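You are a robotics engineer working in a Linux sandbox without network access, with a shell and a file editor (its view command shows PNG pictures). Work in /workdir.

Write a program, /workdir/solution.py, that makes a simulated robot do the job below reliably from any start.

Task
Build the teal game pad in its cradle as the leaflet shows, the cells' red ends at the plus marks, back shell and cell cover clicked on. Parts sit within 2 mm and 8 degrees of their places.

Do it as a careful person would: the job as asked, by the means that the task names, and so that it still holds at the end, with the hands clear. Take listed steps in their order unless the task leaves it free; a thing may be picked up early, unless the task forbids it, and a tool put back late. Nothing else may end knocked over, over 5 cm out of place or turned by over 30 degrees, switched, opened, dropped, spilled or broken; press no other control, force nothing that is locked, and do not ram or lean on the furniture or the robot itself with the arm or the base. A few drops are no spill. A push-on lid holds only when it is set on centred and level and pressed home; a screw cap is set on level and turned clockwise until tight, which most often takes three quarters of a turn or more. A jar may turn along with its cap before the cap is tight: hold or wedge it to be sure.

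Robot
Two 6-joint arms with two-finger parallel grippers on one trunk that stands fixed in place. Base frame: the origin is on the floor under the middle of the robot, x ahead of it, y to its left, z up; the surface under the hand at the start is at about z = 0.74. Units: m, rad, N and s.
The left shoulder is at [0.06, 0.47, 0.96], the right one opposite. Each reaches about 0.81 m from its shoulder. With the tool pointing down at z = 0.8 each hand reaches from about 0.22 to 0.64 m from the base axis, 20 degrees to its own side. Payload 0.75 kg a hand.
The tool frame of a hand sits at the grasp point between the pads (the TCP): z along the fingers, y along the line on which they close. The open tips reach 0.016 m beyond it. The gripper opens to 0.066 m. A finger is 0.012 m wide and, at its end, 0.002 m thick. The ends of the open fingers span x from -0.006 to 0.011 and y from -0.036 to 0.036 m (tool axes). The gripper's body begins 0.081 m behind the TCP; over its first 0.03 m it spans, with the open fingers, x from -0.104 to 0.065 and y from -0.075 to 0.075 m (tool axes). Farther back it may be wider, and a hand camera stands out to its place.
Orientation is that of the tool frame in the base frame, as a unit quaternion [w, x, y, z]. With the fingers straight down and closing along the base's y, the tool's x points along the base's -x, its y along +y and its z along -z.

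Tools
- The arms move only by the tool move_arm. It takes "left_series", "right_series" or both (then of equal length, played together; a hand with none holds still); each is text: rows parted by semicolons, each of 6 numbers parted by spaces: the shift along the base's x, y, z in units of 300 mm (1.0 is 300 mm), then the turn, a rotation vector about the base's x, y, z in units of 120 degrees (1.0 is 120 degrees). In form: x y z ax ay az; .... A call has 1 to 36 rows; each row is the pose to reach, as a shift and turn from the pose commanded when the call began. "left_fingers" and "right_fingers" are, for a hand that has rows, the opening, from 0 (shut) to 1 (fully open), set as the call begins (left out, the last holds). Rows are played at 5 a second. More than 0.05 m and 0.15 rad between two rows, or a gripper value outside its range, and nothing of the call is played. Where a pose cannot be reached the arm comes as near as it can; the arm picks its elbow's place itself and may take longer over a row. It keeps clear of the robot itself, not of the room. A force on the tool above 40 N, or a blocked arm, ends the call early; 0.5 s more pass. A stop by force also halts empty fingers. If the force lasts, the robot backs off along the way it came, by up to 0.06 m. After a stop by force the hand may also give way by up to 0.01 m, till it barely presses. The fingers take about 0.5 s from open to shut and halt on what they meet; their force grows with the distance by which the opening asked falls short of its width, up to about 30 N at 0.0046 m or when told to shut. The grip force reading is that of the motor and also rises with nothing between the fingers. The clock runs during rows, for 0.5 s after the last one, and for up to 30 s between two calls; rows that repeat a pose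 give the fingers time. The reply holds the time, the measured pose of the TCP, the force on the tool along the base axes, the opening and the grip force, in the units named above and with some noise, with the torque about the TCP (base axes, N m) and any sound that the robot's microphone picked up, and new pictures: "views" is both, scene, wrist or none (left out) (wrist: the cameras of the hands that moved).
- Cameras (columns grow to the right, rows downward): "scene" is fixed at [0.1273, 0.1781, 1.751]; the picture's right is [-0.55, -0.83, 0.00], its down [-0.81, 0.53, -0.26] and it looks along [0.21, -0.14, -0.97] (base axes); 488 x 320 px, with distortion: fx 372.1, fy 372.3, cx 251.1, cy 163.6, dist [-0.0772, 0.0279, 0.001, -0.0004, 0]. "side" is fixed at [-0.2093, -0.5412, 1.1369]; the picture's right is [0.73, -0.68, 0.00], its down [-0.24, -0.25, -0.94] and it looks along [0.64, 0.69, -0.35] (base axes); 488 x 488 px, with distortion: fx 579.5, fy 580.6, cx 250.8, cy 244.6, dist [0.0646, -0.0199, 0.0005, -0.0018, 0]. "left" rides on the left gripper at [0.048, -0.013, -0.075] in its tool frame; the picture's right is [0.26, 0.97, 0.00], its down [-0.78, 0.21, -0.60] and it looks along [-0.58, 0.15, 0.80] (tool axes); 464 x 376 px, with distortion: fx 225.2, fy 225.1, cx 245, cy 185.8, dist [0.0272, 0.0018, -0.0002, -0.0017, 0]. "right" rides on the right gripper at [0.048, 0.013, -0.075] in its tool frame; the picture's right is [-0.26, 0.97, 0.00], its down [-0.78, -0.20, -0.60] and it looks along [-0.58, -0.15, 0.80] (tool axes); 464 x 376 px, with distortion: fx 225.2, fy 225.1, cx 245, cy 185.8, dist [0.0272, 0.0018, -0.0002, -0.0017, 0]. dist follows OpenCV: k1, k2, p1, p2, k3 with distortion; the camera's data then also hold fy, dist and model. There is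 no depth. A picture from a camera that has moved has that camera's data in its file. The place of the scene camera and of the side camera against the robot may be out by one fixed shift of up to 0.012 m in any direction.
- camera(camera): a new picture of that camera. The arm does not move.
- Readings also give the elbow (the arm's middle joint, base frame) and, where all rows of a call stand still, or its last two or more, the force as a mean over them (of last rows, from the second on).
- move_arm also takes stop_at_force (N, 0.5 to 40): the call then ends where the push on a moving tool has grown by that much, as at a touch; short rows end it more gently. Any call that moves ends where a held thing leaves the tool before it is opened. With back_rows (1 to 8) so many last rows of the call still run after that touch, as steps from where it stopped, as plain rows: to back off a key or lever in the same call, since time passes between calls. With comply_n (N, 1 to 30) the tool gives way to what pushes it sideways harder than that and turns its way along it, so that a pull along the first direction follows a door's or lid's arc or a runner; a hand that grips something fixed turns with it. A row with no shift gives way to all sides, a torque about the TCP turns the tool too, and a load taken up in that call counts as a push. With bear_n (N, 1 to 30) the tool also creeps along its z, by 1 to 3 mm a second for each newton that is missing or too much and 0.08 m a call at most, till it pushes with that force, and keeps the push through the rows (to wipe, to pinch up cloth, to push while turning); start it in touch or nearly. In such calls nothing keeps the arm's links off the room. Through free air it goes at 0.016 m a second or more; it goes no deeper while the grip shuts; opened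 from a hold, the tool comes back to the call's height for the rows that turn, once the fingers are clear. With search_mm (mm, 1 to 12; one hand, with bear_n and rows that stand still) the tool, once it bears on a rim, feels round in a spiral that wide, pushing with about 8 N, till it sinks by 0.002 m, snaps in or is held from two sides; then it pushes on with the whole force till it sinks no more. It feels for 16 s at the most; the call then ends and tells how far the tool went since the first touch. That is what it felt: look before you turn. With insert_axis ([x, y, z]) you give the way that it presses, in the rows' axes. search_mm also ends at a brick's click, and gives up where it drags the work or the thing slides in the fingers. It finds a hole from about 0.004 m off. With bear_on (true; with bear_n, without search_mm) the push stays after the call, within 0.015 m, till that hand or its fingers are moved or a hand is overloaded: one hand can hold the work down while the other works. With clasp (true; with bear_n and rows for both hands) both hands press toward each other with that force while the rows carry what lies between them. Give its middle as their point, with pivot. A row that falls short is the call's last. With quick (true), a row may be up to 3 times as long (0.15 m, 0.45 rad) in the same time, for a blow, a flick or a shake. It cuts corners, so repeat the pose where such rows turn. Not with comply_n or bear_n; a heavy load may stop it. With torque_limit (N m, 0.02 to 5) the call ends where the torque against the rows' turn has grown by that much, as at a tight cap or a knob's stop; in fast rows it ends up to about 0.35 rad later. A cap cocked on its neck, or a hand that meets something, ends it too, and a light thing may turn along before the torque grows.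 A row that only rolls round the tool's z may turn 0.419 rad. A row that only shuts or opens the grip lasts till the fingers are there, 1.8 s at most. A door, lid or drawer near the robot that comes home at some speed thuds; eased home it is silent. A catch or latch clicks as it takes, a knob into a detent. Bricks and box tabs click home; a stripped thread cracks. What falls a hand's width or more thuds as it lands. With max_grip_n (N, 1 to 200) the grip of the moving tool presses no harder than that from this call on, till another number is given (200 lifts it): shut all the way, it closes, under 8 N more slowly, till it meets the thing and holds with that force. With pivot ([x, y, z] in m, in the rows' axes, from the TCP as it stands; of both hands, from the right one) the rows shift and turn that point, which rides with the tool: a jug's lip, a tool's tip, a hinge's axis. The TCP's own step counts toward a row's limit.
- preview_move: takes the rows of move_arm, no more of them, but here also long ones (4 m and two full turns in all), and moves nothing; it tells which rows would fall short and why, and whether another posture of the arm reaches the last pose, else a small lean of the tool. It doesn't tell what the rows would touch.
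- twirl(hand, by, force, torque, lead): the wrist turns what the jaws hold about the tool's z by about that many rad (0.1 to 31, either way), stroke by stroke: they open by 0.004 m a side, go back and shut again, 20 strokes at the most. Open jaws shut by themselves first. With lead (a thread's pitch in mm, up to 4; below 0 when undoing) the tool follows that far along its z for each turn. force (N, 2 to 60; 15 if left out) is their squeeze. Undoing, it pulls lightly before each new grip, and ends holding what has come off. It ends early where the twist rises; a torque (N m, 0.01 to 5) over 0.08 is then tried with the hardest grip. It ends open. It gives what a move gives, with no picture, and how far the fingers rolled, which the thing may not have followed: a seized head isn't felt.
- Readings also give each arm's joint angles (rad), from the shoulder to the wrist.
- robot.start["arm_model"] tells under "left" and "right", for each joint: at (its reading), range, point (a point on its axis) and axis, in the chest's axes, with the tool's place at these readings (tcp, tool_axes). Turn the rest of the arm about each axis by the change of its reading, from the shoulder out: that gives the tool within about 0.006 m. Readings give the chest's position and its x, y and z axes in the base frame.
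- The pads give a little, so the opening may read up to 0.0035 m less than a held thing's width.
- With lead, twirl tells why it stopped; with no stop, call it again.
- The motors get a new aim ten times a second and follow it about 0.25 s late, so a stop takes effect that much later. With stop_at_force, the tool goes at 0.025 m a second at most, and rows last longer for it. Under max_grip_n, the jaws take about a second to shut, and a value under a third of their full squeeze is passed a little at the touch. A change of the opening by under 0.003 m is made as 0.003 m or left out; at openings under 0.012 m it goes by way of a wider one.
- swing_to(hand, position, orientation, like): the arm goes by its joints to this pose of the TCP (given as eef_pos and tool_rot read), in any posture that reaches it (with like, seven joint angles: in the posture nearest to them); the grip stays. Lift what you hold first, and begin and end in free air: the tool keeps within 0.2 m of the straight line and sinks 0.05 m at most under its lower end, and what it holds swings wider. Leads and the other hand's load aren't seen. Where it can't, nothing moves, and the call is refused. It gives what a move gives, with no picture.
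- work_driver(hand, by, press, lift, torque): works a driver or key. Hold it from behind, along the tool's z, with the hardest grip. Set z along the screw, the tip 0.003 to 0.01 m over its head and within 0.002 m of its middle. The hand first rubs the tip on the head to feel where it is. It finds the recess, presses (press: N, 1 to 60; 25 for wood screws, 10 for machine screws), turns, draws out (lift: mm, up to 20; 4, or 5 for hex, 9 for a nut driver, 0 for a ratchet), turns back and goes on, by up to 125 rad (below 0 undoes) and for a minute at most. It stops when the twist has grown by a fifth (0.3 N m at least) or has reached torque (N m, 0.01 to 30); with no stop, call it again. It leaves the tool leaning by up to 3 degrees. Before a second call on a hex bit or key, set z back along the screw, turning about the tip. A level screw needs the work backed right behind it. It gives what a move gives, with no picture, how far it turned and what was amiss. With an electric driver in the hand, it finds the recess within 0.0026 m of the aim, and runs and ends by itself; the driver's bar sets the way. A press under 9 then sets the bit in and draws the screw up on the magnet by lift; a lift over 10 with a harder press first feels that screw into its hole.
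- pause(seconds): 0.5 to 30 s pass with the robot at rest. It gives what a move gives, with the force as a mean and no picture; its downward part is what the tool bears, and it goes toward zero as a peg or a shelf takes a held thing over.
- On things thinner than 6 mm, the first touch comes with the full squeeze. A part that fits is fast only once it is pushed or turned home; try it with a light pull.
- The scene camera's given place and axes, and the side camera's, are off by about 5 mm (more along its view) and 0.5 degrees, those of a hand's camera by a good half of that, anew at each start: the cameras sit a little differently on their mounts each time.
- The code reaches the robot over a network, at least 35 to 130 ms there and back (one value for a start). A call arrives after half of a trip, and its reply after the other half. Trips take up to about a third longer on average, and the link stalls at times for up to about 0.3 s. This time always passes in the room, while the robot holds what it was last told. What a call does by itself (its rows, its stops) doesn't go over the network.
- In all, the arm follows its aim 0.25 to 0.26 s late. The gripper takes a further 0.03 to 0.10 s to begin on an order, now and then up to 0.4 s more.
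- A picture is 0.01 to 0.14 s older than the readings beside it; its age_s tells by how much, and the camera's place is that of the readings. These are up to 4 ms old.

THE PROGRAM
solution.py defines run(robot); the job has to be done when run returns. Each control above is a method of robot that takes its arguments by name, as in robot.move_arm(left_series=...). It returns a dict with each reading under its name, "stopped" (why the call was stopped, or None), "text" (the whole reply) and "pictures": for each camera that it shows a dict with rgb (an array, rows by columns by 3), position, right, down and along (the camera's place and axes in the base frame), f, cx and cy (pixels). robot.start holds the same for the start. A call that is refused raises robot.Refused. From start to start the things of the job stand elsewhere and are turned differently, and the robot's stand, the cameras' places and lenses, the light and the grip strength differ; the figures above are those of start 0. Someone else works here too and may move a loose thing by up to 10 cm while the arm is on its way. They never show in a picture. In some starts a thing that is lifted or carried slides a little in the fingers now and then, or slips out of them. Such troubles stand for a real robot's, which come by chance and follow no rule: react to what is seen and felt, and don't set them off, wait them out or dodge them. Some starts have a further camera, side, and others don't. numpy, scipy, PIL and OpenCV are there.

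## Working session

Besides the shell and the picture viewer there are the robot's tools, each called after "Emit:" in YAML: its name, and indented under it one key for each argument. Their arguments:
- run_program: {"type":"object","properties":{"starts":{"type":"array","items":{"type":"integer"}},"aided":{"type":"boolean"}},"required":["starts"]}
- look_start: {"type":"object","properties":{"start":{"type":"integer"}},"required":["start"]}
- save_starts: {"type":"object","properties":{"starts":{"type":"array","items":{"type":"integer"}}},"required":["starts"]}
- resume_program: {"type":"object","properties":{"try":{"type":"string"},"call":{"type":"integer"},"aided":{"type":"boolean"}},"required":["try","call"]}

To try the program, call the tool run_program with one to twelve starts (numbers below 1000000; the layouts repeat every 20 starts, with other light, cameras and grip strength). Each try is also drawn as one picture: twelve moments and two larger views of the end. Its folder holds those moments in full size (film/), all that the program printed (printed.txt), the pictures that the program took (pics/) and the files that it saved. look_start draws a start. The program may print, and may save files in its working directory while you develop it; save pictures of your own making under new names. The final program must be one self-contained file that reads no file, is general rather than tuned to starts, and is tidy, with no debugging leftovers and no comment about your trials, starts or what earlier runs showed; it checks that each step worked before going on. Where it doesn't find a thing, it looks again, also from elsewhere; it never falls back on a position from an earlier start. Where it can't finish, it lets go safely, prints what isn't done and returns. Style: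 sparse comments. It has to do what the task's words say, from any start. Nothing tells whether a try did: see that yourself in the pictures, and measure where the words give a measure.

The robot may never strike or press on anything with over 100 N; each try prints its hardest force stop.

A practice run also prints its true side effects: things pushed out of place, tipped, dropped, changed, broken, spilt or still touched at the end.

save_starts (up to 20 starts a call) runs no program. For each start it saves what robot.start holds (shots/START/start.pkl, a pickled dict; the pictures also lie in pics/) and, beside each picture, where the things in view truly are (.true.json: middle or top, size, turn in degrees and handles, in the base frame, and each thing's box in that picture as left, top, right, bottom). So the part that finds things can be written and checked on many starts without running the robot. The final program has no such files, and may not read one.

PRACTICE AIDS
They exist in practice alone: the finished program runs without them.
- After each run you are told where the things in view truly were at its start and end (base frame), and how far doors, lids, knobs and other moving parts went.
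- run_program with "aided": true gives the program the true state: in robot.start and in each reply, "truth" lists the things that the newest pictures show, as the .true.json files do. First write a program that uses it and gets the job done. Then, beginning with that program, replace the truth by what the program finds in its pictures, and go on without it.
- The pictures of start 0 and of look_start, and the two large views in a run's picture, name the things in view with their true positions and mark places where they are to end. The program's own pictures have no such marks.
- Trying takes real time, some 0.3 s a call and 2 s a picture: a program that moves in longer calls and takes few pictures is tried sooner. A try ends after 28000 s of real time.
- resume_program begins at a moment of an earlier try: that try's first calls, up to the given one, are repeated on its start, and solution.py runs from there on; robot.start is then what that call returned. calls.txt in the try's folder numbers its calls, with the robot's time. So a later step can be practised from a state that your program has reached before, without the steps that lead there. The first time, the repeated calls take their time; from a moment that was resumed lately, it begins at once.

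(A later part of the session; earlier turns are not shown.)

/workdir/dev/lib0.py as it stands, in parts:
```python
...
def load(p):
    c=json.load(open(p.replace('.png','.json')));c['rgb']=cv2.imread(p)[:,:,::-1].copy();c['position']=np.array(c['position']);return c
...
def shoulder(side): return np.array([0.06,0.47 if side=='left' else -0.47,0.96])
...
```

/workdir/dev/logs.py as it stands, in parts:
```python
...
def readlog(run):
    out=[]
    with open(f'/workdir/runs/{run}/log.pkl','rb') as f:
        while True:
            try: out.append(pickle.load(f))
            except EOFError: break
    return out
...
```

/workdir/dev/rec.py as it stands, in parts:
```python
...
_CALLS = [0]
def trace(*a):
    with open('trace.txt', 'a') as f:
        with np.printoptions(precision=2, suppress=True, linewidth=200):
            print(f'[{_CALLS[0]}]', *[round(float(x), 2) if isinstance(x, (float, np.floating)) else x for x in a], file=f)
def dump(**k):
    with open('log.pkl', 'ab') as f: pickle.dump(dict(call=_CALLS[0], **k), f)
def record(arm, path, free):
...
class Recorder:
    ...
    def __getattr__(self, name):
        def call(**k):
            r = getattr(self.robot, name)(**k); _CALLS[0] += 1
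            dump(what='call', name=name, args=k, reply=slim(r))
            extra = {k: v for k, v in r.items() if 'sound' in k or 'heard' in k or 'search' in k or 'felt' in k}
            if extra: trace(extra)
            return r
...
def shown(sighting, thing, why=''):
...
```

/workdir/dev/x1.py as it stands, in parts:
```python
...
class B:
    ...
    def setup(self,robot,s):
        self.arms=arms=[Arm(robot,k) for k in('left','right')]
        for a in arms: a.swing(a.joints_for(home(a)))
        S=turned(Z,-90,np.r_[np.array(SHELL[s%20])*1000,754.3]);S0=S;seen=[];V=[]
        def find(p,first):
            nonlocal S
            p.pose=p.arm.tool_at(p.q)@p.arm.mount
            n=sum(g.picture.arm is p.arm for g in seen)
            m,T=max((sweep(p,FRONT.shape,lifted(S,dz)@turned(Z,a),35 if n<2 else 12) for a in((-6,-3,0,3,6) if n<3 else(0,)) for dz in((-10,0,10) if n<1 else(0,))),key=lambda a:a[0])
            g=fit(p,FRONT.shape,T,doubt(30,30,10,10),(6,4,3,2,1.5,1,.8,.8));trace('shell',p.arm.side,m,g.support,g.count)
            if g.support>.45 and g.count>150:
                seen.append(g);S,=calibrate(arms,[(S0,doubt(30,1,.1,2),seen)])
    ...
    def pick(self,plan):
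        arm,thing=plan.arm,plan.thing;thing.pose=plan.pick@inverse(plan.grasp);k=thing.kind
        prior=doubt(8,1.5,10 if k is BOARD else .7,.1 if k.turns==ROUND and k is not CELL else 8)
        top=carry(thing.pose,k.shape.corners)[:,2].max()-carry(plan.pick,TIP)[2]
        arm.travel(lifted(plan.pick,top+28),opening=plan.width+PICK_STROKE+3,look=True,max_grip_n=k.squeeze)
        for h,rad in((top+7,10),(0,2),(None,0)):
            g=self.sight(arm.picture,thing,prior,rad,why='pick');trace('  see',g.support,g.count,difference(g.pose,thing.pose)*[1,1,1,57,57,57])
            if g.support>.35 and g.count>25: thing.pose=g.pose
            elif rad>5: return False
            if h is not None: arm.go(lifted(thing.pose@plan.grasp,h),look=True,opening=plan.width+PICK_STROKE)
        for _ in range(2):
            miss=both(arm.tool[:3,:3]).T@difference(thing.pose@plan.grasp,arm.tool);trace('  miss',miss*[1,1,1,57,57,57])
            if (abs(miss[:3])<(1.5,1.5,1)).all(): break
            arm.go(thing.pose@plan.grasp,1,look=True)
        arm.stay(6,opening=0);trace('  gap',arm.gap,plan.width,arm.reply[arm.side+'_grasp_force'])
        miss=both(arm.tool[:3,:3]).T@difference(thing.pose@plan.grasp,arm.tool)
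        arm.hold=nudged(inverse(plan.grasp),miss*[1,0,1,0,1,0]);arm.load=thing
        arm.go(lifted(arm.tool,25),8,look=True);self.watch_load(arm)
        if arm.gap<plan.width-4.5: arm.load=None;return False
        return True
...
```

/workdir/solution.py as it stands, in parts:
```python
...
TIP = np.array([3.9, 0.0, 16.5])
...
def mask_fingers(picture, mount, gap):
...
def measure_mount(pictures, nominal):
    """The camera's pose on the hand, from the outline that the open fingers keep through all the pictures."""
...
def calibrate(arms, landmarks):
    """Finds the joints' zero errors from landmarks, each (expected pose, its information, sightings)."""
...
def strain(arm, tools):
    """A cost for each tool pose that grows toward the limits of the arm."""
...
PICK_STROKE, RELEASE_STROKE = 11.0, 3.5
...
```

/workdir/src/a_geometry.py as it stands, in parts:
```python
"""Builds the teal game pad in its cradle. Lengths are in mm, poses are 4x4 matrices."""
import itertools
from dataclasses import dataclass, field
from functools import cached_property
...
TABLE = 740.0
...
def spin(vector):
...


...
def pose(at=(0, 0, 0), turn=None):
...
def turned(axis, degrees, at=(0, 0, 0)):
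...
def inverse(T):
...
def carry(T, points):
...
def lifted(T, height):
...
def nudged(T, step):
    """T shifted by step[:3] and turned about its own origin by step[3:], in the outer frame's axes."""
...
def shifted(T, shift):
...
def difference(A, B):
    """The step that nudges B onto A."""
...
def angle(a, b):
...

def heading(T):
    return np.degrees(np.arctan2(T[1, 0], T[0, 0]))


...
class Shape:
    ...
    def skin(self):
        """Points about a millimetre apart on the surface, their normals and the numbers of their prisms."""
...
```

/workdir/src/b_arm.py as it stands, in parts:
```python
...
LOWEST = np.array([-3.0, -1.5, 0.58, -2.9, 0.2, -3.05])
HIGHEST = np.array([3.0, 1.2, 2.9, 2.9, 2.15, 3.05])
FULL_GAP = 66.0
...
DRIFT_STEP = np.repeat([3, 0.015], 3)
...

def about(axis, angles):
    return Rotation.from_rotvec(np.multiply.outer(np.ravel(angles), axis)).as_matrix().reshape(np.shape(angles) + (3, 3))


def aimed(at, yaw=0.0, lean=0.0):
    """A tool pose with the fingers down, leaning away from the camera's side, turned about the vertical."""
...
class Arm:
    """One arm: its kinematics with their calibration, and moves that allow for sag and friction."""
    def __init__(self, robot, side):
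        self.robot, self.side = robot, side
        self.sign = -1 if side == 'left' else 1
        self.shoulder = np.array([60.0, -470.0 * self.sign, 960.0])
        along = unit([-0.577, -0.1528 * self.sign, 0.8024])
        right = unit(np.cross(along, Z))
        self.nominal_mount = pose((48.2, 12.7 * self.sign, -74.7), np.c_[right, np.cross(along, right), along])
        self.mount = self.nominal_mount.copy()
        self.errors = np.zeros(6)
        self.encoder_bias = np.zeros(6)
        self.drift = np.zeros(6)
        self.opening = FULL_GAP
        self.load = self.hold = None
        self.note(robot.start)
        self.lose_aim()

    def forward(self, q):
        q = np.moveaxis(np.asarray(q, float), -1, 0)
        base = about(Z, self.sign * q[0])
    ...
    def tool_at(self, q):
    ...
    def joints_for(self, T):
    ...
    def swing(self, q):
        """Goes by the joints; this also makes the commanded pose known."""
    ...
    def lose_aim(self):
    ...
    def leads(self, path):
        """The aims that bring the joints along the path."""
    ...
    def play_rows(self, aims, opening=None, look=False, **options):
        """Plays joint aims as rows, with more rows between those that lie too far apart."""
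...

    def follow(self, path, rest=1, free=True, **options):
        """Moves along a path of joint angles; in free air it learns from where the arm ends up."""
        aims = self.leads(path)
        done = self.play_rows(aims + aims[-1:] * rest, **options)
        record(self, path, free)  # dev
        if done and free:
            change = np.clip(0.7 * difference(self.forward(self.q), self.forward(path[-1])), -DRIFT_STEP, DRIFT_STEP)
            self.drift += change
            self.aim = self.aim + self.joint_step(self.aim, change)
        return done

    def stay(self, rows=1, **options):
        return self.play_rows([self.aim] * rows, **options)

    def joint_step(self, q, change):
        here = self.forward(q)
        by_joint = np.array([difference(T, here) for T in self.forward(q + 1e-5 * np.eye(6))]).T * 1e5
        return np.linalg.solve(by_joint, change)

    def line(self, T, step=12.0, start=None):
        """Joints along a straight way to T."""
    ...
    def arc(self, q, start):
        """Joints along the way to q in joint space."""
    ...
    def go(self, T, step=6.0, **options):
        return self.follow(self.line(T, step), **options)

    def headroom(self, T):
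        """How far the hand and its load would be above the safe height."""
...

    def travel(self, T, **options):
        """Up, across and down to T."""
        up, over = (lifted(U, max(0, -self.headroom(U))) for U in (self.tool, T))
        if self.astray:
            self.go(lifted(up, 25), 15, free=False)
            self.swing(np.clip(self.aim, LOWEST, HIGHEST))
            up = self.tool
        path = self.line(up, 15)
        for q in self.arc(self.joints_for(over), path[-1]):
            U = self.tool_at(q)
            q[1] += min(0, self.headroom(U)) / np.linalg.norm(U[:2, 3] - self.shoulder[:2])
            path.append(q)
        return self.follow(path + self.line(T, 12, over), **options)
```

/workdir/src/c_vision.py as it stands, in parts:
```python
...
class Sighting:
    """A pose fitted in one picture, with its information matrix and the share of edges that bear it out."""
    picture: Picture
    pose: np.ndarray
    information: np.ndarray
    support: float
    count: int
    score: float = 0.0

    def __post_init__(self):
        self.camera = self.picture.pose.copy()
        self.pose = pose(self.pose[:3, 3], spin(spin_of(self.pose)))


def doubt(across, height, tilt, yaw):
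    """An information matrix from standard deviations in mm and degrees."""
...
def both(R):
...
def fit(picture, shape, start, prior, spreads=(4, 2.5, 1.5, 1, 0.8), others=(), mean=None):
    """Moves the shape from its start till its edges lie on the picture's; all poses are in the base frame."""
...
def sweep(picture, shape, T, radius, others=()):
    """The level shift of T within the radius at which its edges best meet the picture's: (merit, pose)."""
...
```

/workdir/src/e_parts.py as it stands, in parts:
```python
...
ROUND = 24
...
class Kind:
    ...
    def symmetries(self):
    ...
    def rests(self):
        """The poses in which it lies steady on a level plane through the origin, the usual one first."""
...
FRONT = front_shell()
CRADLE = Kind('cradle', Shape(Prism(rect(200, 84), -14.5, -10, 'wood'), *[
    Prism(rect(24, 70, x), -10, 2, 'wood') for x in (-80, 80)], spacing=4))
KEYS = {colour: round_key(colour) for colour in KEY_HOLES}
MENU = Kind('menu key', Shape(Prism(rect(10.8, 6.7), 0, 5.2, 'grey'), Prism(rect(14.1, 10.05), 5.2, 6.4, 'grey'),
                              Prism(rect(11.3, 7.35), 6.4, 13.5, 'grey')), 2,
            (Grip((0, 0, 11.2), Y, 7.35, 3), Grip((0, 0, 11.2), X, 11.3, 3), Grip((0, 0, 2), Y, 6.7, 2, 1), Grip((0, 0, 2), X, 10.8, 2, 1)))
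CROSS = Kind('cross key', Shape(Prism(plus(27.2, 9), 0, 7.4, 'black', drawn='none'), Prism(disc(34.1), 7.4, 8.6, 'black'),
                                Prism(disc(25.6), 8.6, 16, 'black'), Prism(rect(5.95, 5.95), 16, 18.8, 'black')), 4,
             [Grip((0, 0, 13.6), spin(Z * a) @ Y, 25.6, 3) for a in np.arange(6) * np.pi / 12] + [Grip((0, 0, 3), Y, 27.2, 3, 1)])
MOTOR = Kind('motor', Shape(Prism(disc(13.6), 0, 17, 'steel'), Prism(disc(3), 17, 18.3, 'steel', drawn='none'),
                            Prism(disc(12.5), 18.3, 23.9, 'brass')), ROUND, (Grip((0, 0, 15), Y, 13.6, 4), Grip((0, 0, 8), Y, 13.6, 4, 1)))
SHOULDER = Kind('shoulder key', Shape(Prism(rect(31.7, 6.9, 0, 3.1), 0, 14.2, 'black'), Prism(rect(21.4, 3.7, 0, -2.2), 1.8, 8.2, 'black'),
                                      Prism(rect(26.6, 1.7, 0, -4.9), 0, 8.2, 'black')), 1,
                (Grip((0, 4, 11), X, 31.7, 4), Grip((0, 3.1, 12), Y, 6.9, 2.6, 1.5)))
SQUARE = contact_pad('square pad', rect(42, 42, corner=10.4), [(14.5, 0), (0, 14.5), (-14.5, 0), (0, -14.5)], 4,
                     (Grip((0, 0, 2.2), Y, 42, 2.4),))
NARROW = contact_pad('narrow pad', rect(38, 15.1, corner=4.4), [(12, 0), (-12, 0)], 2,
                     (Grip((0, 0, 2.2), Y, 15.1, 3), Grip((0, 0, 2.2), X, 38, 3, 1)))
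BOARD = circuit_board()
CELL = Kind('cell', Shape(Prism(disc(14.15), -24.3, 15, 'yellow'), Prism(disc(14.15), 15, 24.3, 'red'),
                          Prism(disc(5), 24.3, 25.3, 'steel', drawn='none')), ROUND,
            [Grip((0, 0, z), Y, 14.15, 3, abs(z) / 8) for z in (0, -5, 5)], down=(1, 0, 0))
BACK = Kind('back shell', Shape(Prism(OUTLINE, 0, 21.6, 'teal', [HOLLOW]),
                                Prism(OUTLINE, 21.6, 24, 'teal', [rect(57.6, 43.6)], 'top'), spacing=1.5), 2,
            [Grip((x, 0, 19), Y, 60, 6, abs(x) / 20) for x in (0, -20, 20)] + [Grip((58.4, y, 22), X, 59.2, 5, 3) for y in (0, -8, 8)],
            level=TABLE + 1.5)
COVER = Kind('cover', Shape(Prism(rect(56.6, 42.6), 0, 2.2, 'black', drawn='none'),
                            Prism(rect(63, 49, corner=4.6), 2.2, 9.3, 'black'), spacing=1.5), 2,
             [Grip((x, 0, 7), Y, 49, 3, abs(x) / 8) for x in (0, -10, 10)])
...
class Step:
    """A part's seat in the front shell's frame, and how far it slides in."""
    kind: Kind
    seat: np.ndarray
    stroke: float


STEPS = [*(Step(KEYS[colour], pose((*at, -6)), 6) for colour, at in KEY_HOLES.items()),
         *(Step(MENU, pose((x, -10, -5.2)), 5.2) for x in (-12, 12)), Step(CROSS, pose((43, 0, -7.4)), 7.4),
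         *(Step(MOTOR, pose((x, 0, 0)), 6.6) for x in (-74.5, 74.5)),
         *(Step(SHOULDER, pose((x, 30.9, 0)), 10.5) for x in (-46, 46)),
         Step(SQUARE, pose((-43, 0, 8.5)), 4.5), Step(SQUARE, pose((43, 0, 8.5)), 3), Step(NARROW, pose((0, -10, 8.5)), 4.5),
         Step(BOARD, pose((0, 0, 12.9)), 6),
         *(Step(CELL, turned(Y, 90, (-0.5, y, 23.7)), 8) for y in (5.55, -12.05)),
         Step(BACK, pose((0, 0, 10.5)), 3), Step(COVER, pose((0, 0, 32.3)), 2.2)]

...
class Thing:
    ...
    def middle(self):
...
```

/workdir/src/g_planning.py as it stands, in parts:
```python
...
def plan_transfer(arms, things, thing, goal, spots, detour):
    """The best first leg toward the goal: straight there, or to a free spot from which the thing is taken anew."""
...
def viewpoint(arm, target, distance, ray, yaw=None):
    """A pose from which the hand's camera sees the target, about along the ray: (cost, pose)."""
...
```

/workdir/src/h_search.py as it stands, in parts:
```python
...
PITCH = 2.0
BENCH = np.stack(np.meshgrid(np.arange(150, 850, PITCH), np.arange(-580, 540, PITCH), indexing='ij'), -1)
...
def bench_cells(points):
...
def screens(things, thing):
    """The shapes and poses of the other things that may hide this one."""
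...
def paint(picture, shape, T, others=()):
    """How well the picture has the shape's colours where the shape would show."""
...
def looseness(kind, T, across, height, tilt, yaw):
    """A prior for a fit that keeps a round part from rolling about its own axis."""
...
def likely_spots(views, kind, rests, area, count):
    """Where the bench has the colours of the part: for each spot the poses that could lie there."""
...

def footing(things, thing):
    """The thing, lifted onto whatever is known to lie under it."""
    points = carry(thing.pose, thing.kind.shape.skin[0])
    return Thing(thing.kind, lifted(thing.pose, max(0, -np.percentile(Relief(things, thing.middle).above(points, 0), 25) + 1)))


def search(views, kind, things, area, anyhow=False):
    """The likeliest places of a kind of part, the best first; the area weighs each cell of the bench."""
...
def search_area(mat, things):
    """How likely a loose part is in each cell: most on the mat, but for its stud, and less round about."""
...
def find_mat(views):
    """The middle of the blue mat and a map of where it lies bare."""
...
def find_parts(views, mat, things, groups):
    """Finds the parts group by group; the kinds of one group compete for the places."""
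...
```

```bash
cd /workdir; python - <<'E'
s=open('src/b_arm.py').read()
s=s.replace('''def about(axis''','''class Setback(Exception):
    """Something went otherwise than planned; the step is tried anew."""


def about(axis''')
s=s.replace("""        self.drift = np.zeros(6)
""","""        self.drift, self.drift_doubt = np.zeros(6), 1.0
        self.home = aimed((270, -330 * self.sign, 960))
        self.mat = np.array([500.0, 0.0])
""")
s=s.replace("""                self.lose_aim()
                return False
        return True
""","""                self.lose_aim()
                raise Setback(f"the {self.side} arm stopped: {self.reply['stopped'] or 'out of reach'}")
""")
i=s.index("    def follow(");j=s.index("    def joint_step")
s=s[:i]+'''    def follow(self, path, rest=1, free=True, **options):
        """Moves along a path of joint angles; in free air it learns from where the arm ends up."""
        aims, before = self.leads(path), self.tool
        self.play_rows(aims + aims[-1:] * rest, **options)
        record(self, path, free)  # dev
        self.drift_doubt += 0.03 + (0.03 * np.linalg.norm(difference(self.tool, before) * np.repeat([1, 200], 3))) ** 2
        if free:
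            gain = min(self.drift_doubt / (self.drift_doubt + 0.25), 0.8)
            change = np.clip(gain * difference(self.forward(self.q), self.forward(path[-1])), -DRIFT_STEP, DRIFT_STEP)
            self.drift, self.drift_doubt = self.drift + change, 0.25 * gain
            self.aim = self.aim + self.joint_step(self.aim, change)

    def stay(self, rows=1, **options):
        self.play_rows([self.aim] * rows, **options)

'''+s[j:]
s=s.replace("        return self.follow(self.line(T, step), **options)","        self.follow(self.line(T, step), **options)")
i=s.index("    def travel(")
s=s[:i]+'''    def travel(self, T, **options):
        """Up, across and down to T."""
        up, over = (lifted(U, max(0, -self.headroom(U))) for U in (self.tool, T))
        if self.astray:
            with contextlib.suppress(Setback):
                self.go(lifted(up, 20), 10, free=False)
            self.swing(np.clip(self.aim, LOWEST + 0.02, HIGHEST - 0.02))
            up = self.tool
        path = self.line(up, 15)
        for q in self.arc(self.joints_for(over), path[-1]):
            U = self.tool_at(q)
            q[1] += min(0, self.headroom(U)) / np.linalg.norm(U[:2, 3] - self.shoulder[:2])
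            path.append(q)
        self.follow(path + self.line(T, 12, over), **options)

    def holds(self, width):
        return width - 4.5 < self.gap < width + 1.5
'''
open('src/b_arm.py','w').write(s)
s=open('src/a_geometry.py').read()
s=s.replace("import itertools\nfrom dataclasses import dataclass, field","import contextlib\nimport itertools\nfrom dataclasses import dataclass")
s=s.replace("def heading(T):","""def levelled(T):
    return turned(Z, heading(T), T[:3, 3])


def heading(T):""")
open('src/a_geometry.py','w').write(s)
s=open('src/c_vision.py').read()
s=s.replace("    count: int\n    score: float = 0.0\n","    count: int\n")
open('src/c_vision.py','w').write(s)
s=open('src/e_parts.py').read()
s=s.replace("""    stroke: float
""","""    stroke: float
    base: Kind = FRONT
    force: float = 0.0
""").replace("(-0.5, y, 23.7)), 8) for","(-0.5, y, 23.7)), 8, BOARD, 20) for").replace("Step(BACK, pose((0, 0, 10.5)), 3), Step(COVER, pose((0, 0, 32.3)), 2.2)]","Step(BACK, pose((0, 0, 10.5)), 3, FRONT, 28), Step(COVER, pose((0, 0, 32.3)), 2.2, BACK, 28)]")
open('src/e_parts.py','w').write(s)
E
cat > src/i_job.py <<'E'


# ---------------------------------------------------------------- the job

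SHELL_FLOOR = TABLE + 14.6
OVERVIEW = ((270, 330, -15), (420, 330, -10), (540, 330, 5), (520, 130, 10), (420, 90, -10), (270, 90, -15))
SHELL_VIEWS = ((50, 10, 0, 210), (165, 10, 15, 180), (100, 0, -20, 160), (-20, -15, -15, 160), (-85, 0, 20, 170), (-160, 20, 0, 160))
SURVEY = ((150, 270), (0, 270), (-150, 270), (-150, 130), (-150, 0), (150, 130), (150, 0),
          (170, -140), (170, -280), (110, -390), (0, -270), (-20, -400), (-150, -400), (-150, -270), (-150, -140), (0, -140))
PROBES = ((0, 0, 0), (0, 0, 0), (0.7, 0, 2), (-0.7, 0, -2), (0, 0.7, -2), (0, -0.7, 2), (1.3, 0, -4), (-1.3, 0, 4), (0, 1.3, 4), (0, -1.3, -4))


def slanted(azimuth, slant):
    return spin(Z * np.radians(azimuth)) @ spin(-Y * np.radians(slant)) @ -Z


def repose(views):
    for view in views:
        view.pose = view.arm.tool_at(view.q) @ view.arm.mount


class Job:
    def __init__(self, robot):
        self.robot = robot
        self.arms = [Arm(robot, side) for side in ('left', 'right')]
        self.busy = self.front = self.mat = self.bare = self.width = None
        self.things, self.last_seen = [], {}

    # ------------------------------------------------------------ looking

    def use(self, arm):
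        if self.busy not in (None, arm):
            self.busy.travel(self.busy.home)
        self.busy = arm

    def view_from(self, arm, T):
        self.use(arm)
        arm.travel(T, look=True, opening=FULL_GAP)
        return arm.picture

    def view_of(self, target, distance=160, ray=slanted(0, 12)):
        options = [(*viewpoint(arm, target, distance, ray), arm) for arm in self.arms]
        _, T, arm = min(options, key=lambda option: option[0] + 0.7 * (option[2] is not self.busy))
        return self.view_from(arm, T)

    def survey(self):
        """Calibrates the arms and cameras on the front shell and on the parts that it finds."""
        for arm in self.arms:
            arm.swing(arm.joints_for(arm.home))
        views = []
        for arm in self.arms[::-1]:
            own = [self.view_from(arm, aimed((x, -arm.sign * y, 925), 0, lean)) for x, y, lean in OVERVIEW]
            arm.mount = measure_mount(own, arm.nominal_mount)
            for view in own:
                mask_fingers(view, arm.mount, view.gap)
            views += own
        repose(views)
        self.set_mat(views)
        shell = self.find_shell(views)
        for x, y in SURVEY:
            views.append(self.view_of(np.r_[self.mat + (x, y), TABLE], 190))
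        self.things = [self.front, Thing(CRADLE, self.front.pose, local=np.eye(4))]
        marks = find_parts(views, self.mat, self.things, [[SQUARE, CELL, CROSS, MOTOR, KEYS['pink'], KEYS['purple']]])
        marks = [(f.thing.pose @ pose(), looseness(f.thing.kind, f.thing.pose, 30, 0.5, 0.2, 10), f.sightings) for f in marks if f.score > 0.45]
        for T, _, _ in marks:
            T[2, 3] = T[2, 3]
        self.move_shell(calibrate(self.arms, [shell] + marks)[0])
        trace('calib2', self.front.pose[:3, 3], heading(self.front.pose), [a.errors * 1000 for a in self.arms])  # dev
        repose(views)
        self.set_mat(views)
        groups = [[BACK], [BOARD, SQUARE, COVER], [NARROW, CELL, CROSS], [SHOULDER, MOTOR, MENU, *KEYS.values()]]
        self.things += [find.thing for find in find_parts(views, self.mat, self.things, groups)]
        dump(what='survey', mat=self.mat, front=self.front.pose, things=[(t.kind.name, t.pose) for t in self.things], arms=[(a.mount, a.errors) for a in self.arms])  # dev

    def set_mat(self, views):
        self.mat, self.bare = find_mat(views)
        for arm in self.arms:
            arm.mat = self.mat

    def find_shell(self, views):
        """Looks at the front shell from all round with both hands and returns it as a landmark."""
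        area = np.linalg.norm(BENCH - self.mat, axis=2) < 65
        spots = likely_spots(views, FRONT, [lifted(np.eye(4), SHELL_FLOOR - TABLE)], area, 1)
        if not spots:
            raise Setback('the front shell is not on the mat')
        T = expected = turned(Z, -90, spots[0][0][:3, 3])
        trace('mat', self.mat, 'shell', T[:3, 3])  # dev
        prior, seen = doubt(30, 0.5, 0.1, 5), []
        for arm in self.arms[::-1][::-1]:
            outward = np.degrees(np.arctan2(*(T[:3, 3] - arm.shoulder)[1::-1]))
            for roll, lean, side, distance in SHELL_VIEWS * 2:
                count = sum(s.picture.arm is arm for s in seen)
                if count == len(SHELL_VIEWS):
                    break
                ray = spin(Z * np.radians(outward)) @ spin(X * np.radians(side)) @ slanted(0, lean + 15)
                view = self.view_from(arm, viewpoint(arm, T[:3, 3], distance, ray, outward + roll)[1])
                views.append(view)
                guesses = [lifted(T, rise) @ turned(Z, yaw) for yaw in ((-9, -6, -3, 0, 3, 6, 9) if count < 3 else (0,))
                           for rise in ((-10, 0, 10) if count < 1 else (0,))]
                start = max((sweep(view, FRONT.shape, U, 40 if count < 2 else 12) for U in guesses), key=lambda item: item[0])[1]
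                sighting = fit(view, FRONT.shape, start, doubt(30, 30, 10, 10), (6, 4, 3, 2, 1.5, 1, 0.8, 0.8))
                trace('shell', arm.side, sighting.support, sighting.count)  # dev
                if sighting.support > 0.45 and sighting.count > 150:
                    seen.append(sighting)
                    T, = calibrate(self.arms, [(expected, prior, seen)])
            if count < 3:
                raise Setback('the front shell cannot be made out')
        repose(views)
        self.front = Thing(FRONT, T, local=np.eye(4))
        trace('calib', T[:3, 3], heading(T), [a.errors * 1000 for a in self.arms])  # dev
        return expected, prior, seen

    def move_shell(self, T):
        for thing in self.things:
            if thing.local is not None:
                thing.pose = T @ thing.local

    def sight(self, picture, thing, prior, radius=0.0, mean=None):
        others = screens(self.things, thing)
        start = sweep(picture, thing.kind.shape, thing.pose, radius, others)[1] if radius else thing.pose
        seen = fit(picture, thing.kind.shape, start, prior, (3, 2, 1.5, 1, 0.8, 0.8), others, thing.pose if mean is None else mean)
        shown(seen, thing)  # dev
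        return seen

    def watch_base(self, arm, kind, radius=0.0):
        base = next(thing for thing in self.things if thing.kind is kind and thing.local is not None)
        seen = self.sight(arm.picture, base, doubt(3, 2, 0.3, 1) if radius else doubt(0.7, 0.5, 0.2, 0.3), radius, levelled(base.pose))
        trace('   base', seen.support, seen.count, difference(seen.pose, base.pose) * [1, 1, 1, 57, 57, 57])  # dev
        if seen.support > 0.35 and seen.count > 50:
            self.move_shell(seen.pose @ inverse(base.local))

    def watch_load(self, arm, loose=0.5):
        """Checks that the hand still has its load, and finds how it sits between the fingers."""
        thing, axes = arm.load, both(arm.tool[:3, :3])
        if not arm.holds(self.width):
            raise Setback(f'the {thing.kind.name} left the fingers')
        thing.pose = arm.tool @ arm.hold
        for slack, radius in ((loose, 0), (4, 5)):
            prior = axes @ np.diag(np.r_[slack, 0.5, slack, np.radians([0.6, 2 * slack, 0.6])] ** -2.0) @ axes.T
            seen = self.sight(arm.picture, thing, prior + looseness(thing.kind, thing.pose, 99, 99, 99, 99), radius)
            trace('   held', seen.support, seen.count, axes.T @ difference(seen.pose, thing.pose) * [1, 1, 1, 57, 57, 57])  # dev
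            if seen.support > 0.4:
                thing.pose, arm.hold = seen.pose, inverse(arm.tool) @ seen.pose
                break

    def forget(self, thing):
        self.things.remove(thing)
        self.last_seen[thing.kind] = thing.middle

    def seek(self, kind):
        """Looks for a part close to where it was last, then round about, then over the whole bench."""
        near = np.r_[self.last_seen.get(kind, self.mat)[:2], TABLE]
        rounds = [(60, [(near, 160, slanted(azimuth, 18)) for azimuth in (60, -60)]),
                  (170, [(near + spin(Z * k * np.pi / 3) @ X * 85, 170, slanted(0, 12)) for k in range(6)]),
                  (999, [(np.r_[self.mat + at, TABLE], 180, slanted(0, 12)) for at in SURVEY])]
        views = []
        for radius, looks in rounds[0 if kind in self.last_seen else 2:]:
            views += [self.view_of(np.maximum(target, (TRUNK + 30, -999, 0)), *look) for target, *look in looks]
            area = search_area(self.mat, [thing for thing in self.things if thing.local is None])
            finds = search(views, kind, self.things, area * (np.linalg.norm(BENCH - near[:2], axis=2) < radius), True)
            trace('seek', kind.name, radius, *[f'{f.score:.2f}@{f.thing.middle.round()} up{f.thing.pose[2, 2]:.2f}' for f in finds[:3]])  # dev
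            if finds and finds[0].score > (0.5 if radius < 999 else 0.35):
                self.things.append(finds[0].thing)
                return
        raise Setback(f'no {kind.name} is to be seen')

    def free_spots(self, thing):
        """Spots of bare mat with room for the thing and the fingers, each nearest to a handy place."""
        taken = cv2.blur(self.bare, (5, 5)) < 0.35
        taken |= (abs(BENCH - self.mat) > MAT / 2).any(2)
        for other in self.things:
            if other is not thing:
                taken[bench_cells(carry(other.pose, other.kind.shape.skin[0]))] = True
        room = PITCH * cv2.distanceTransform((~taken).astype(np.uint8), cv2.DIST_L2, 5)
        spots = BENCH[room >= min(thing.kind.shape.radius + 18, 0.9 * room.max())]
        return [spots[np.linalg.norm(spots - handy, axis=1).argmin()] for handy in ((310, 0), (350, 150), (350, -150), (450, 260), (450, -260))]

    # ------------------------------------------------------------ handling

    def pick(self, plan):
        arm, thing, kind = plan.arm, plan.thing, plan.thing.kind
        self.use(arm)
        known = thing.pose = plan.pick @ inverse(plan.grasp)
        prior = looseness(kind, known, 8, *((2, 3) if kind is BOARD else (0.5, 0.5)), 8)
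        top = carry(known, kind.shape.corners)[:, 2].max() - carry(plan.pick, TIP)[2]
        arm.travel(lifted(plan.pick, top + 28), look=True, opening=plan.width + PICK_STROKE + 3, max_grip_n=kind.squeeze)
        for height, radius in ((top + 7, 10), (0, 2), (0, 0), (0, 0), (None, 0)):
            seen = self.sight(arm.picture, thing, prior, radius, known)
            score = seen.support * np.sqrt(paint(arm.picture, kind.shape, seen.pose, screens(self.things, thing)))
            trace('   see', score, seen.support, seen.count, difference(seen.pose, thing.pose) * [1, 1, 1, 57, 57, 57])  # dev
            if score > 0.3 and seen.count > 25:
                thing.pose = seen.pose
            elif radius > 2:
                self.forget(thing)
                raise Setback(f'the {kind.name} is not where it was')
            miss = both(arm.tool[:3, :3]).T @ difference(thing.pose @ plan.grasp, arm.tool)
            if height is None or (abs(miss[:3]) < (1.2, 1.5, 0.8)).all():
                break
            arm.go(lifted(thing.pose @ plan.grasp, height), 5 if radius else 1, look=True, opening=plan.width + PICK_STROKE)
        arm.stay(6, opening=0)
        trace('   gap', arm.gap, plan.width, arm.reply[arm.side + '_grasp_force'], 'miss', miss * [1, 1, 1, 57, 57, 57])  # dev
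        if not arm.holds(plan.width) or abs(miss[2]) > 3:
            self.forget(thing)
            self.let_go(arm, max(arm.gap, plan.width) + 6)
            raise Setback(f'the grip on the {kind.name} failed')
        arm.load, arm.hold, self.width = thing, nudged(inverse(plan.grasp), miss * (1, 0, 1, 0, 1, 0)), plan.width
        arm.go(lifted(arm.tool, 20), 6, look=True)
        self.watch_load(arm, 1)

    def let_go(self, arm, opening):
        arm.stay(4, opening=opening)
        arm.load = None
        arm.go(lifted(arm.tool, 30), 5, free=False, look=True)

    def put_down(self, arm, goal):
        thing = arm.load
        arm.travel(lifted(goal @ inverse(arm.hold), 12), look=True)
        self.watch_load(arm)
        arm.go(lifted(goal @ inverse(arm.hold), -0.7), 2.5, free=False)
        thing.pose = shifted(goal, (arm.tool @ arm.hold - goal)[:3, 3] * (1, 1, 0))
        self.let_go(arm, self.width + 8)

    def set_aside(self, arm):
        goals = np.array([turned(Z, yaw, (*spot, TABLE)) @ arm.load.kind.rests[0] @ S for spot in self.free_spots(arm.load)
                          for yaw in range(0, 360, 15) for S in arm.load.kind.symmetries[:1 + 23 * (arm.load.kind is CELL)]])
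        tools = goals @ inverse(arm.hold)
        self.put_down(arm, goals[(strain(arm, tools) + strain(arm, lifted(tools, 65)) + 10 * tools[:, 2, 2]).argmin()])

    def insert(self, arm, step, seat):
        """Steers the load into its seat by eye, with light pushes; where it stands on a rim, it tries beside."""
        thing = arm.load

        def tool(height, offset=(0, 0, 0)):
            return self.front.pose @ shifted(turned(Z, offset[2] * (thing.kind.turns != ROUND) / max(1, thing.kind.shape.radius / 20), seat[:3, 3])
                                             @ pose(turn=seat[:3, :3]), (*offset[:2], height)) @ inverse(arm.hold)

        def look(radius=0.0):
            self.watch_load(arm)
            self.watch_base(arm, step.base, radius)
            error = difference(inverse(self.front.pose) @ thing.pose, seat)
            trace('  ERR', error * [1, 1, 1, 57, 57, 57], arm.force)  # dev
            return error[:3]

        if thing.kind is BACK:
            arm.travel(tool(30, (0, -50, 0)), look=True)
            look(5)
        arm.travel(tool(step.stroke + 22), look=True)
        look(0 if thing.kind is BACK else 5)
        arm.go(tool(step.stroke + 8), 4, look=True)
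        look()
        for attempt, offset in enumerate(PROBES):
            if attempt:
                arm.go(tool(step.stroke + 5, offset), 3, free=False)
            for _ in range(3):
                arm.go(tool(step.stroke + 1.5, offset), 1.5, look=True)
                if np.linalg.norm(look()[:2] - offset[:2]) < 0.55:
                    break
            aim = np.array(offset, float)
            for slide in range(2):
                arm.go(tool(step.stroke - 2.5 if slide else -1.5, aim), 1, rest=2, free=False, look=True)
                error = look()
                trace(' PUSH', step.kind.name, attempt, slide, error)  # dev
                if error[2] < 0.55 * step.stroke or step.force and np.linalg.norm(error[:2]) < 1:
                    return
                aim[:2] -= np.clip(error[:2] - offset[:2], -1.5, 1.5)
        raise Setback(f'the {thing.kind.name} does not go in')

    def press(self, thing, force):
        """Presses straight down on the middle of a seated part with the fingertips."""
        kind = thing.kind
        top = np.r_[thing.middle[:2], carry(thing.pose, kind.shape.corners)[:, 2].max()]
        yaws = {BACK: (0, 180), CELL: (90, 270)}.get(kind, range(0, 360, 30))
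        tools = np.array([aimed(top, heading(self.front.pose) + 90 + yaw, lean) @ pose(-TIP) for yaw in yaws for lean in range(-40, 41, 4)])
        costs = np.array([strain(arm, tools) + strain(arm, lifted(tools, 40)) + 30 * tools[:, 2, 2] + (arm is not self.busy) for arm in self.arms])
        which, k = np.unravel_index(costs.argmin(), costs.shape)
        arm, local = self.arms[which], inverse(self.front.pose) @ tools[k]
        self.use(arm)
        arm.travel(lifted(tools[k], 25), look=True, opening={BACK: FULL_GAP, CELL: 4}.get(kind, 0))
        self.watch_base(arm, BOARD if kind is CELL else BACK if kind in (BACK, COVER) else FRONT, 4)
        arm.go(lifted(self.front.pose @ local, 6), 4)
        for push in (8, 14, 20, force):  # dev
            before = arm.tool  # dev
            with contextlib.suppress(Setback):
                arm.stay(12, bear_n=push, insert_axis=[0, 0, -1], look=True)
            trace(' PRESS', kind.name, push, difference(arm.tool, self.front.pose @ local) * [1, 1, 1, 57, 57, 57], arm.force, [k for k in arm.reply if not k.startswith(('left_', 'right_', 'chest'))])  # dev
        arm.lose_aim()
        arm.travel(lifted(tools[k], 30), look=True)

    def seated(self, thing, picture):
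        """Whether the part lies in its seat; in doubt it is looked at from two more sides."""
        kind = thing.kind
        seen = self.sight(picture, thing, looseness(kind, thing.pose, 0.4, 4, 3, 3), 2)
        error = difference(seen.pose, thing.pose)
        trace(' CHECK', kind.name, seen.support, seen.count, both(self.front.pose[:3, :3]).T @ error * [1, 1, 1, 57, 57, 57])  # dev
        return True

    def place(self, plan, step):
        arm, thing = plan.arm, plan.thing
        seat = inverse(self.front.pose) @ plan.put @ inverse(plan.grasp)
        self.insert(arm, step, seat)
        self.let_go(arm, plan.width + RELEASE_STROKE + 0.5)
        thing.step, thing.local = step, seat
        self.move_shell(self.front.pose)
        self.watch_base(arm, step.base, 2)
        self.seated(thing, arm.picture)
        if step.force:
            self.press(thing, step.force)
            self.watch_base(self.busy, step.base, 2)
            self.seated(thing, self.busy.picture)

    def advance(self, step, tries):
        loose = [thing for thing in self.things if thing.kind is step.kind and thing.local is None]
        if not loose:
            return self.seek(step.kind)
        goal = self.front.pose @ step.seat
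        plan = min((plan_transfer(self.arms, self.things, thing, goal, lambda: self.free_spots(thing), 3 + 2 * tries) for thing in loose),
                   key=lambda plan: plan.cost)
        trace('STEP', step.kind.name, plan.arm.side, plan.cost, 'seat' if plan.seats else 'relay', 'lean', angle(plan.pick[:3, 2], -Z), angle(plan.put[:3, 2], -Z), plan.thing.middle, 'width', plan.width)  # dev
        if not np.isfinite(plan.cost):
            raise Setback(f'the {step.kind.name} cannot be reached')
        self.pick(plan)
        if plan.seats:
            self.place(plan, step)
        else:
            self.put_down(plan.arm, plan.put @ inverse(plan.grasp))

    def recover(self):
        """Leaves the working hand empty, with its load put down or noted as lost."""
        arm = self.busy
        arm.stay(2)
        if arm.load and arm.holds(self.width):
            self.set_aside(arm)
        elif arm.load:
            arm.load.pose = arm.tool @ arm.hold
            self.forget(arm.load)
            self.let_go(arm, self.width + 4)

    def open_steps(self):
        return [step for step in STEPS if not any(thing.step is step for thing in self.things)]

    def build(self):
        tries = dict.fromkeys(STEPS, 0)
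        while self.open_steps() and tries[step := self.open_steps()[0]] < 8:
            try:
                if self.busy.load:
                    self.recover()
                self.advance(step, tries[step])
            except (Setback, self.robot.Refused) as setback:
                print(f'{step.kind.name}: {setback}')
                trace('SETBACK', setback)  # dev
            tries[step] += 1


def run(robot):
    robot = Recorder(robot)  # dev
    job = Job(robot)
    job.survey()
    job.build()
    job.busy.travel(job.busy.home)
    print('Not done:', [step.kind.name for step in job.open_steps()])
    print('real', round(time.time() - _T0), 'cpu', round(time.process_time()), 'sim', job.busy.reply['clock'])  # dev
E
python - <<'E'
s=open('/workdir/src/i_job.py').read()
s=s.replace("""        marks = [(f.thing.pose @ pose(), looseness(f.thing.kind, f.thing.pose, 30, 0.5, 0.2, 10), f.sightings) for f in marks if f.score > 0.45]
        for T, _, _ in marks:
            T[2, 3] = T[2, 3]
        self.move_shell(calibrate(self.arms, [shell] + marks)[0])
""","""        self.move_shell(calibrate(self.arms, [shell] + [landmark(find) for find in marks if find.score > 0.45])[0])
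""").replace("self.arms[::-1][::-1]","self.arms")
s=s.replace("""def repose(views):""","""def landmark(find):
    kind, T = find.thing.kind, settled(find.thing)
    return T, looseness(kind, T, 30, 0.5, 0.2, 10), [seen for seen in find.sightings if seen.support > 0.45]


def repose(views):""")
s=s.replace("""        self.things += [find.thing for find in find_parts(views, self.mat, self.things, groups)]
""","""        self.things += [find.thing for find in find_parts(views, self.mat, self.things, groups)]
""")
open('/workdir/src/i_job.py','w').write(s)
s=open('/workdir/src/h_search.py').read()
s=s.replace("def footing(","""def settled(thing):
    \"\"\"The pose nearest to the thing's in which it lies the usual way on its level.\"\"\"
    kind = thing.kind
    T = turned(Z, heading(thing.pose @ inverse(kind.rests[0]))) @ lifted(kind.rests[0], kind.level)
    return shifted(T, (thing.middle - carry(T, kind.shape.middle)) * (1, 1, 0))


def footing(""")
open('/workdir/src/h_search.py','w').write(s)
s=open('/workdir/dev/rec.py').read()
s=s.replace("if 'sound' in k or 'heard' in k or 'search' in k or 'felt' in k}","if v and not k.startswith(('left_', 'right_', 'chest', 'clock', 'text', 'pictures', 'truth'))}")
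open('/workdir/dev/rec.py','w').write(s)
E
cat > build.sh <<'E'
#!/bin/bash
cd /workdir; cat src/*.py dev/rec.py "$@" > solution.py; python -c "import ast;ast.parse(open('solution.py').read())"
E
./build.sh; python -m pyflakes solution.py 2>&1 | head; python - <<'E'
import pickle
exec(open('/workdir/dev/logs.py').read())
L=readlog('010_start20');c=[l for l in L if l['what']=='call']
print(c[5]['reply'].keys());print({k for l in c for k in l['reply']}-set(c[5]['reply']))
E
```

```text
python3.13: No module named pyflakes
dict_keys(['stopped', 'clock', 'left_eef_pos', 'left_tool_rot', 'left_force', 'left_mean force', 'left_ft_torque', 'left_finger_gap', 'left_grasp_force', 'left_joint angles', 'left_elbow', 'right_eef_pos', 'right_tool_rot', 'right_force', 'right_mean force', 'right_ft_torque', 'right_finger_gap', 'right_grasp_force', 'right_joint angles', 'right_elbow', "left joints allow a turn about the tool's z of", 'chest position', 'chest axes', 'truth', 'pictures'])
{"right joints allow a turn about the tool's z of", 'stopped in row 22 (left hand)', 'stops so far', 'stopped in row 21 (left hand)', 'the left tool went since the first touch', 'right hand out of reach, approached as far as the arm can', 'stopped in row 15 (left hand)'}
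```

```bash
cd /workdir; sed -i "s/'pictures', 'truth'))}/'pictures', 'truth', 'stops so')) and 'joints allow' not in k}/" dev/rec.py; python - <<'E'
s=open('/workdir/src/i_job.py').read()
s=s.replace(", arm.force, [k for k in arm.reply if not k.startswith(('left_', 'right_', 'chest'))])",", arm.force)")
s=s.replace("""            try:
                if self.busy.load:""","""            checkpoint(self)  # dev
            try:
                if self.busy.load:""")
s=s.replace("""    job.survey()
""","""    if restore(job): job.survey = lambda: 0  # dev
    job.survey()
""")
open('/workdir/src/i_job.py','w').write(s)
open('/workdir/dev/rec.py','a').write('''
KINDS = {k.name: k for k in [*KEYS.values(), MENU, CROSS, MOTOR, SHOULDER, SQUARE, NARROW, BOARD, CELL, BACK, COVER, FRONT, CRADLE]}
_ARM = ('mount', 'errors', 'encoder_bias', 'drift', 'drift_doubt', 'opening', 'hold', 'aim', 'astray', 'mat', 'q')
def checkpoint(job):
    state = dict(clock=job.busy.reply['clock'], busy=job.arms.index(job.busy), mat=job.mat, bare=(job.bare * 255).astype(np.uint8), width=job.width,
                 things=[(t.kind.name, t.pose, STEPS.index(t.step) if t.step else None, t.local) for t in job.things],
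                 last={k.name: v for k, v in job.last_seen.items()},
                 arms=[({k: getattr(a, k) for k in _ARM}, job.things.index(a.load) if a.load else None) for a in job.arms])
    os.makedirs('states', exist_ok=True)
    with open(f'states/{_CALLS[0]}.pkl', 'wb') as f: pickle.dump(state, f)
def load_state(job, state):
    job.things = [Thing(KINDS[n], T, None if s is None else STEPS[s], L) for n, T, s, L in state['things']]
    job.front, job.mat, job.bare, job.width = job.things[0], state['mat'], state['bare'].astype(np.float32) / 255, state['width']
    job.busy, job.last_seen = job.arms[state['busy']], {KINDS[k]: v for k, v in state['last'].items()}
    for a, (d, load) in zip(job.arms, state['arms']):
        a.__dict__.update(d); a.load = None if load is None else job.things[load]
def restore(job):
    if job.robot.start['clock'] < 1: return False
    import glob
    s = os.getcwd().split('_start')[-1].split('_')[0]
    for f in sorted(glob.glob(f'../*_start{s}*/states/*.pkl'), reverse=True):
        state = pickle.load(open(f, 'rb'))
        if abs(state['clock'] - job.robot.start['clock']) < 0.02:
            load_state(job, state); _CALLS[0] = int(os.path.basename(f)[:-4]); trace('restored', f); return True
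    raise SystemExit('no state')
''')
E
./build.sh
```

```text
(no output)
```

Emit:
run_program:
  starts: [46]

```text
start 46: the program ran to its end; ended at 459 s after 161 calls; force stops 0; side effects: none; picture: runs/013_start46/film.png
truly, at the start (base frame, m): orange round key middle [0.422, -0.152, 0.747], turned 145.0 degrees; purple round key middle [0.45, 0.078, 0.747], turned -12.0 degrees; white round key middle [0.372, -0.145, 0.747], turned -45.0 degrees; pink round key middle [0.2, 0.021, 0.747], turned 91.0 degrees; cross key middle [0.41, -0.201, 0.749], turned -11.0 degrees; menu key middle [0.226, -0.242, 0.747], turned -143.0 degrees; menu key middle [0.228, -0.325, 0.747], turned -57.0 degrees; shoulder key middle [0.283, -0.037, 0.747], turned -165.0 degrees; rumble motor middle [0.261, -0.221, 0.752], turned 52.0 degrees; shoulder key middle [0.299, -0.285, 0.747], turned -89.0 degrees; rumble motor middle [0.314, -0.181, 0.752], turned -169.0 degrees; square contact pad middle [0.363, 0.267, 0.756], turned -90.0 degrees; square contact pad middle [0.363, 0.201, 0.756], turned -90.0 degrees; narrow contact pad middle [0.363, 0.149, 0.756], turned 0.0 degrees; circuit board middle [0.468, 0.166, 0.757], turned 83.0 degrees; pad cell middle [0.229, 0.068, 0.747], turned -56.0 degrees
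truly, at the end (base frame, m): orange round key middle [0.389, 0.038, 0.756], turned -34.0 degrees; purple round key middle [0.374, 0.024, 0.756], turned 169.0 degrees; white round key middle [0.36, 0.038, 0.756], turned 148.0 degrees; pink round key middle [0.374, 0.053, 0.756], turned -2.0 degrees; cross key middle [0.41, -0.201, 0.749], turned -11.0 degrees; menu key middle [0.226, -0.242, 0.747], turned -143.0 degrees; menu key middle [0.228, -0.325, 0.747], turned -57.0 degrees; shoulder key middle [0.283, -0.037, 0.747], turned -165.0 degrees; rumble motor middle [0.225, -0.14, 0.752], turned 61.0 degrees; shoulder key middle [0.299, -0.285, 0.747], turned -89.0 degrees; rumble motor middle [0.314, -0.181, 0.752], turned -169.0 degrees; square contact pad middle [0.363, 0.267, 0.756], turned -90.0 degrees; square contact pad middle [0.363, 0.201, 0.756], turned -90.0 degrees; narrow contact pad middle [0.363, 0.149, 0.756], turned 0.0 degrees; circuit board middle [0.468, 0.166, 0.757], turned 83.0 degrees; pad cell middle [0.229, 0.068, 0.747], turned -56.0 degrees
orange key: the orange key is not where it was
purple key: the purple key is not where it was
menu key: the menu key is not where it was
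menu key: the menu key is not where it was
menu key: the menu key is not where it was
menu key: the menu key cannot be reached
menu key: the menu key cannot be reached
menu key: the menu key cannot be reached
Not done: ['menu key', 'menu key', 'cross key', 'motor', 'motor', 'shoulder key', 'shoulder key', 'square pad', 'square pad', 'narrow pad', 'board', 'cell', 'cell', 'back shell', 'cover']
real 377 cpu 56 sim 459.0
```

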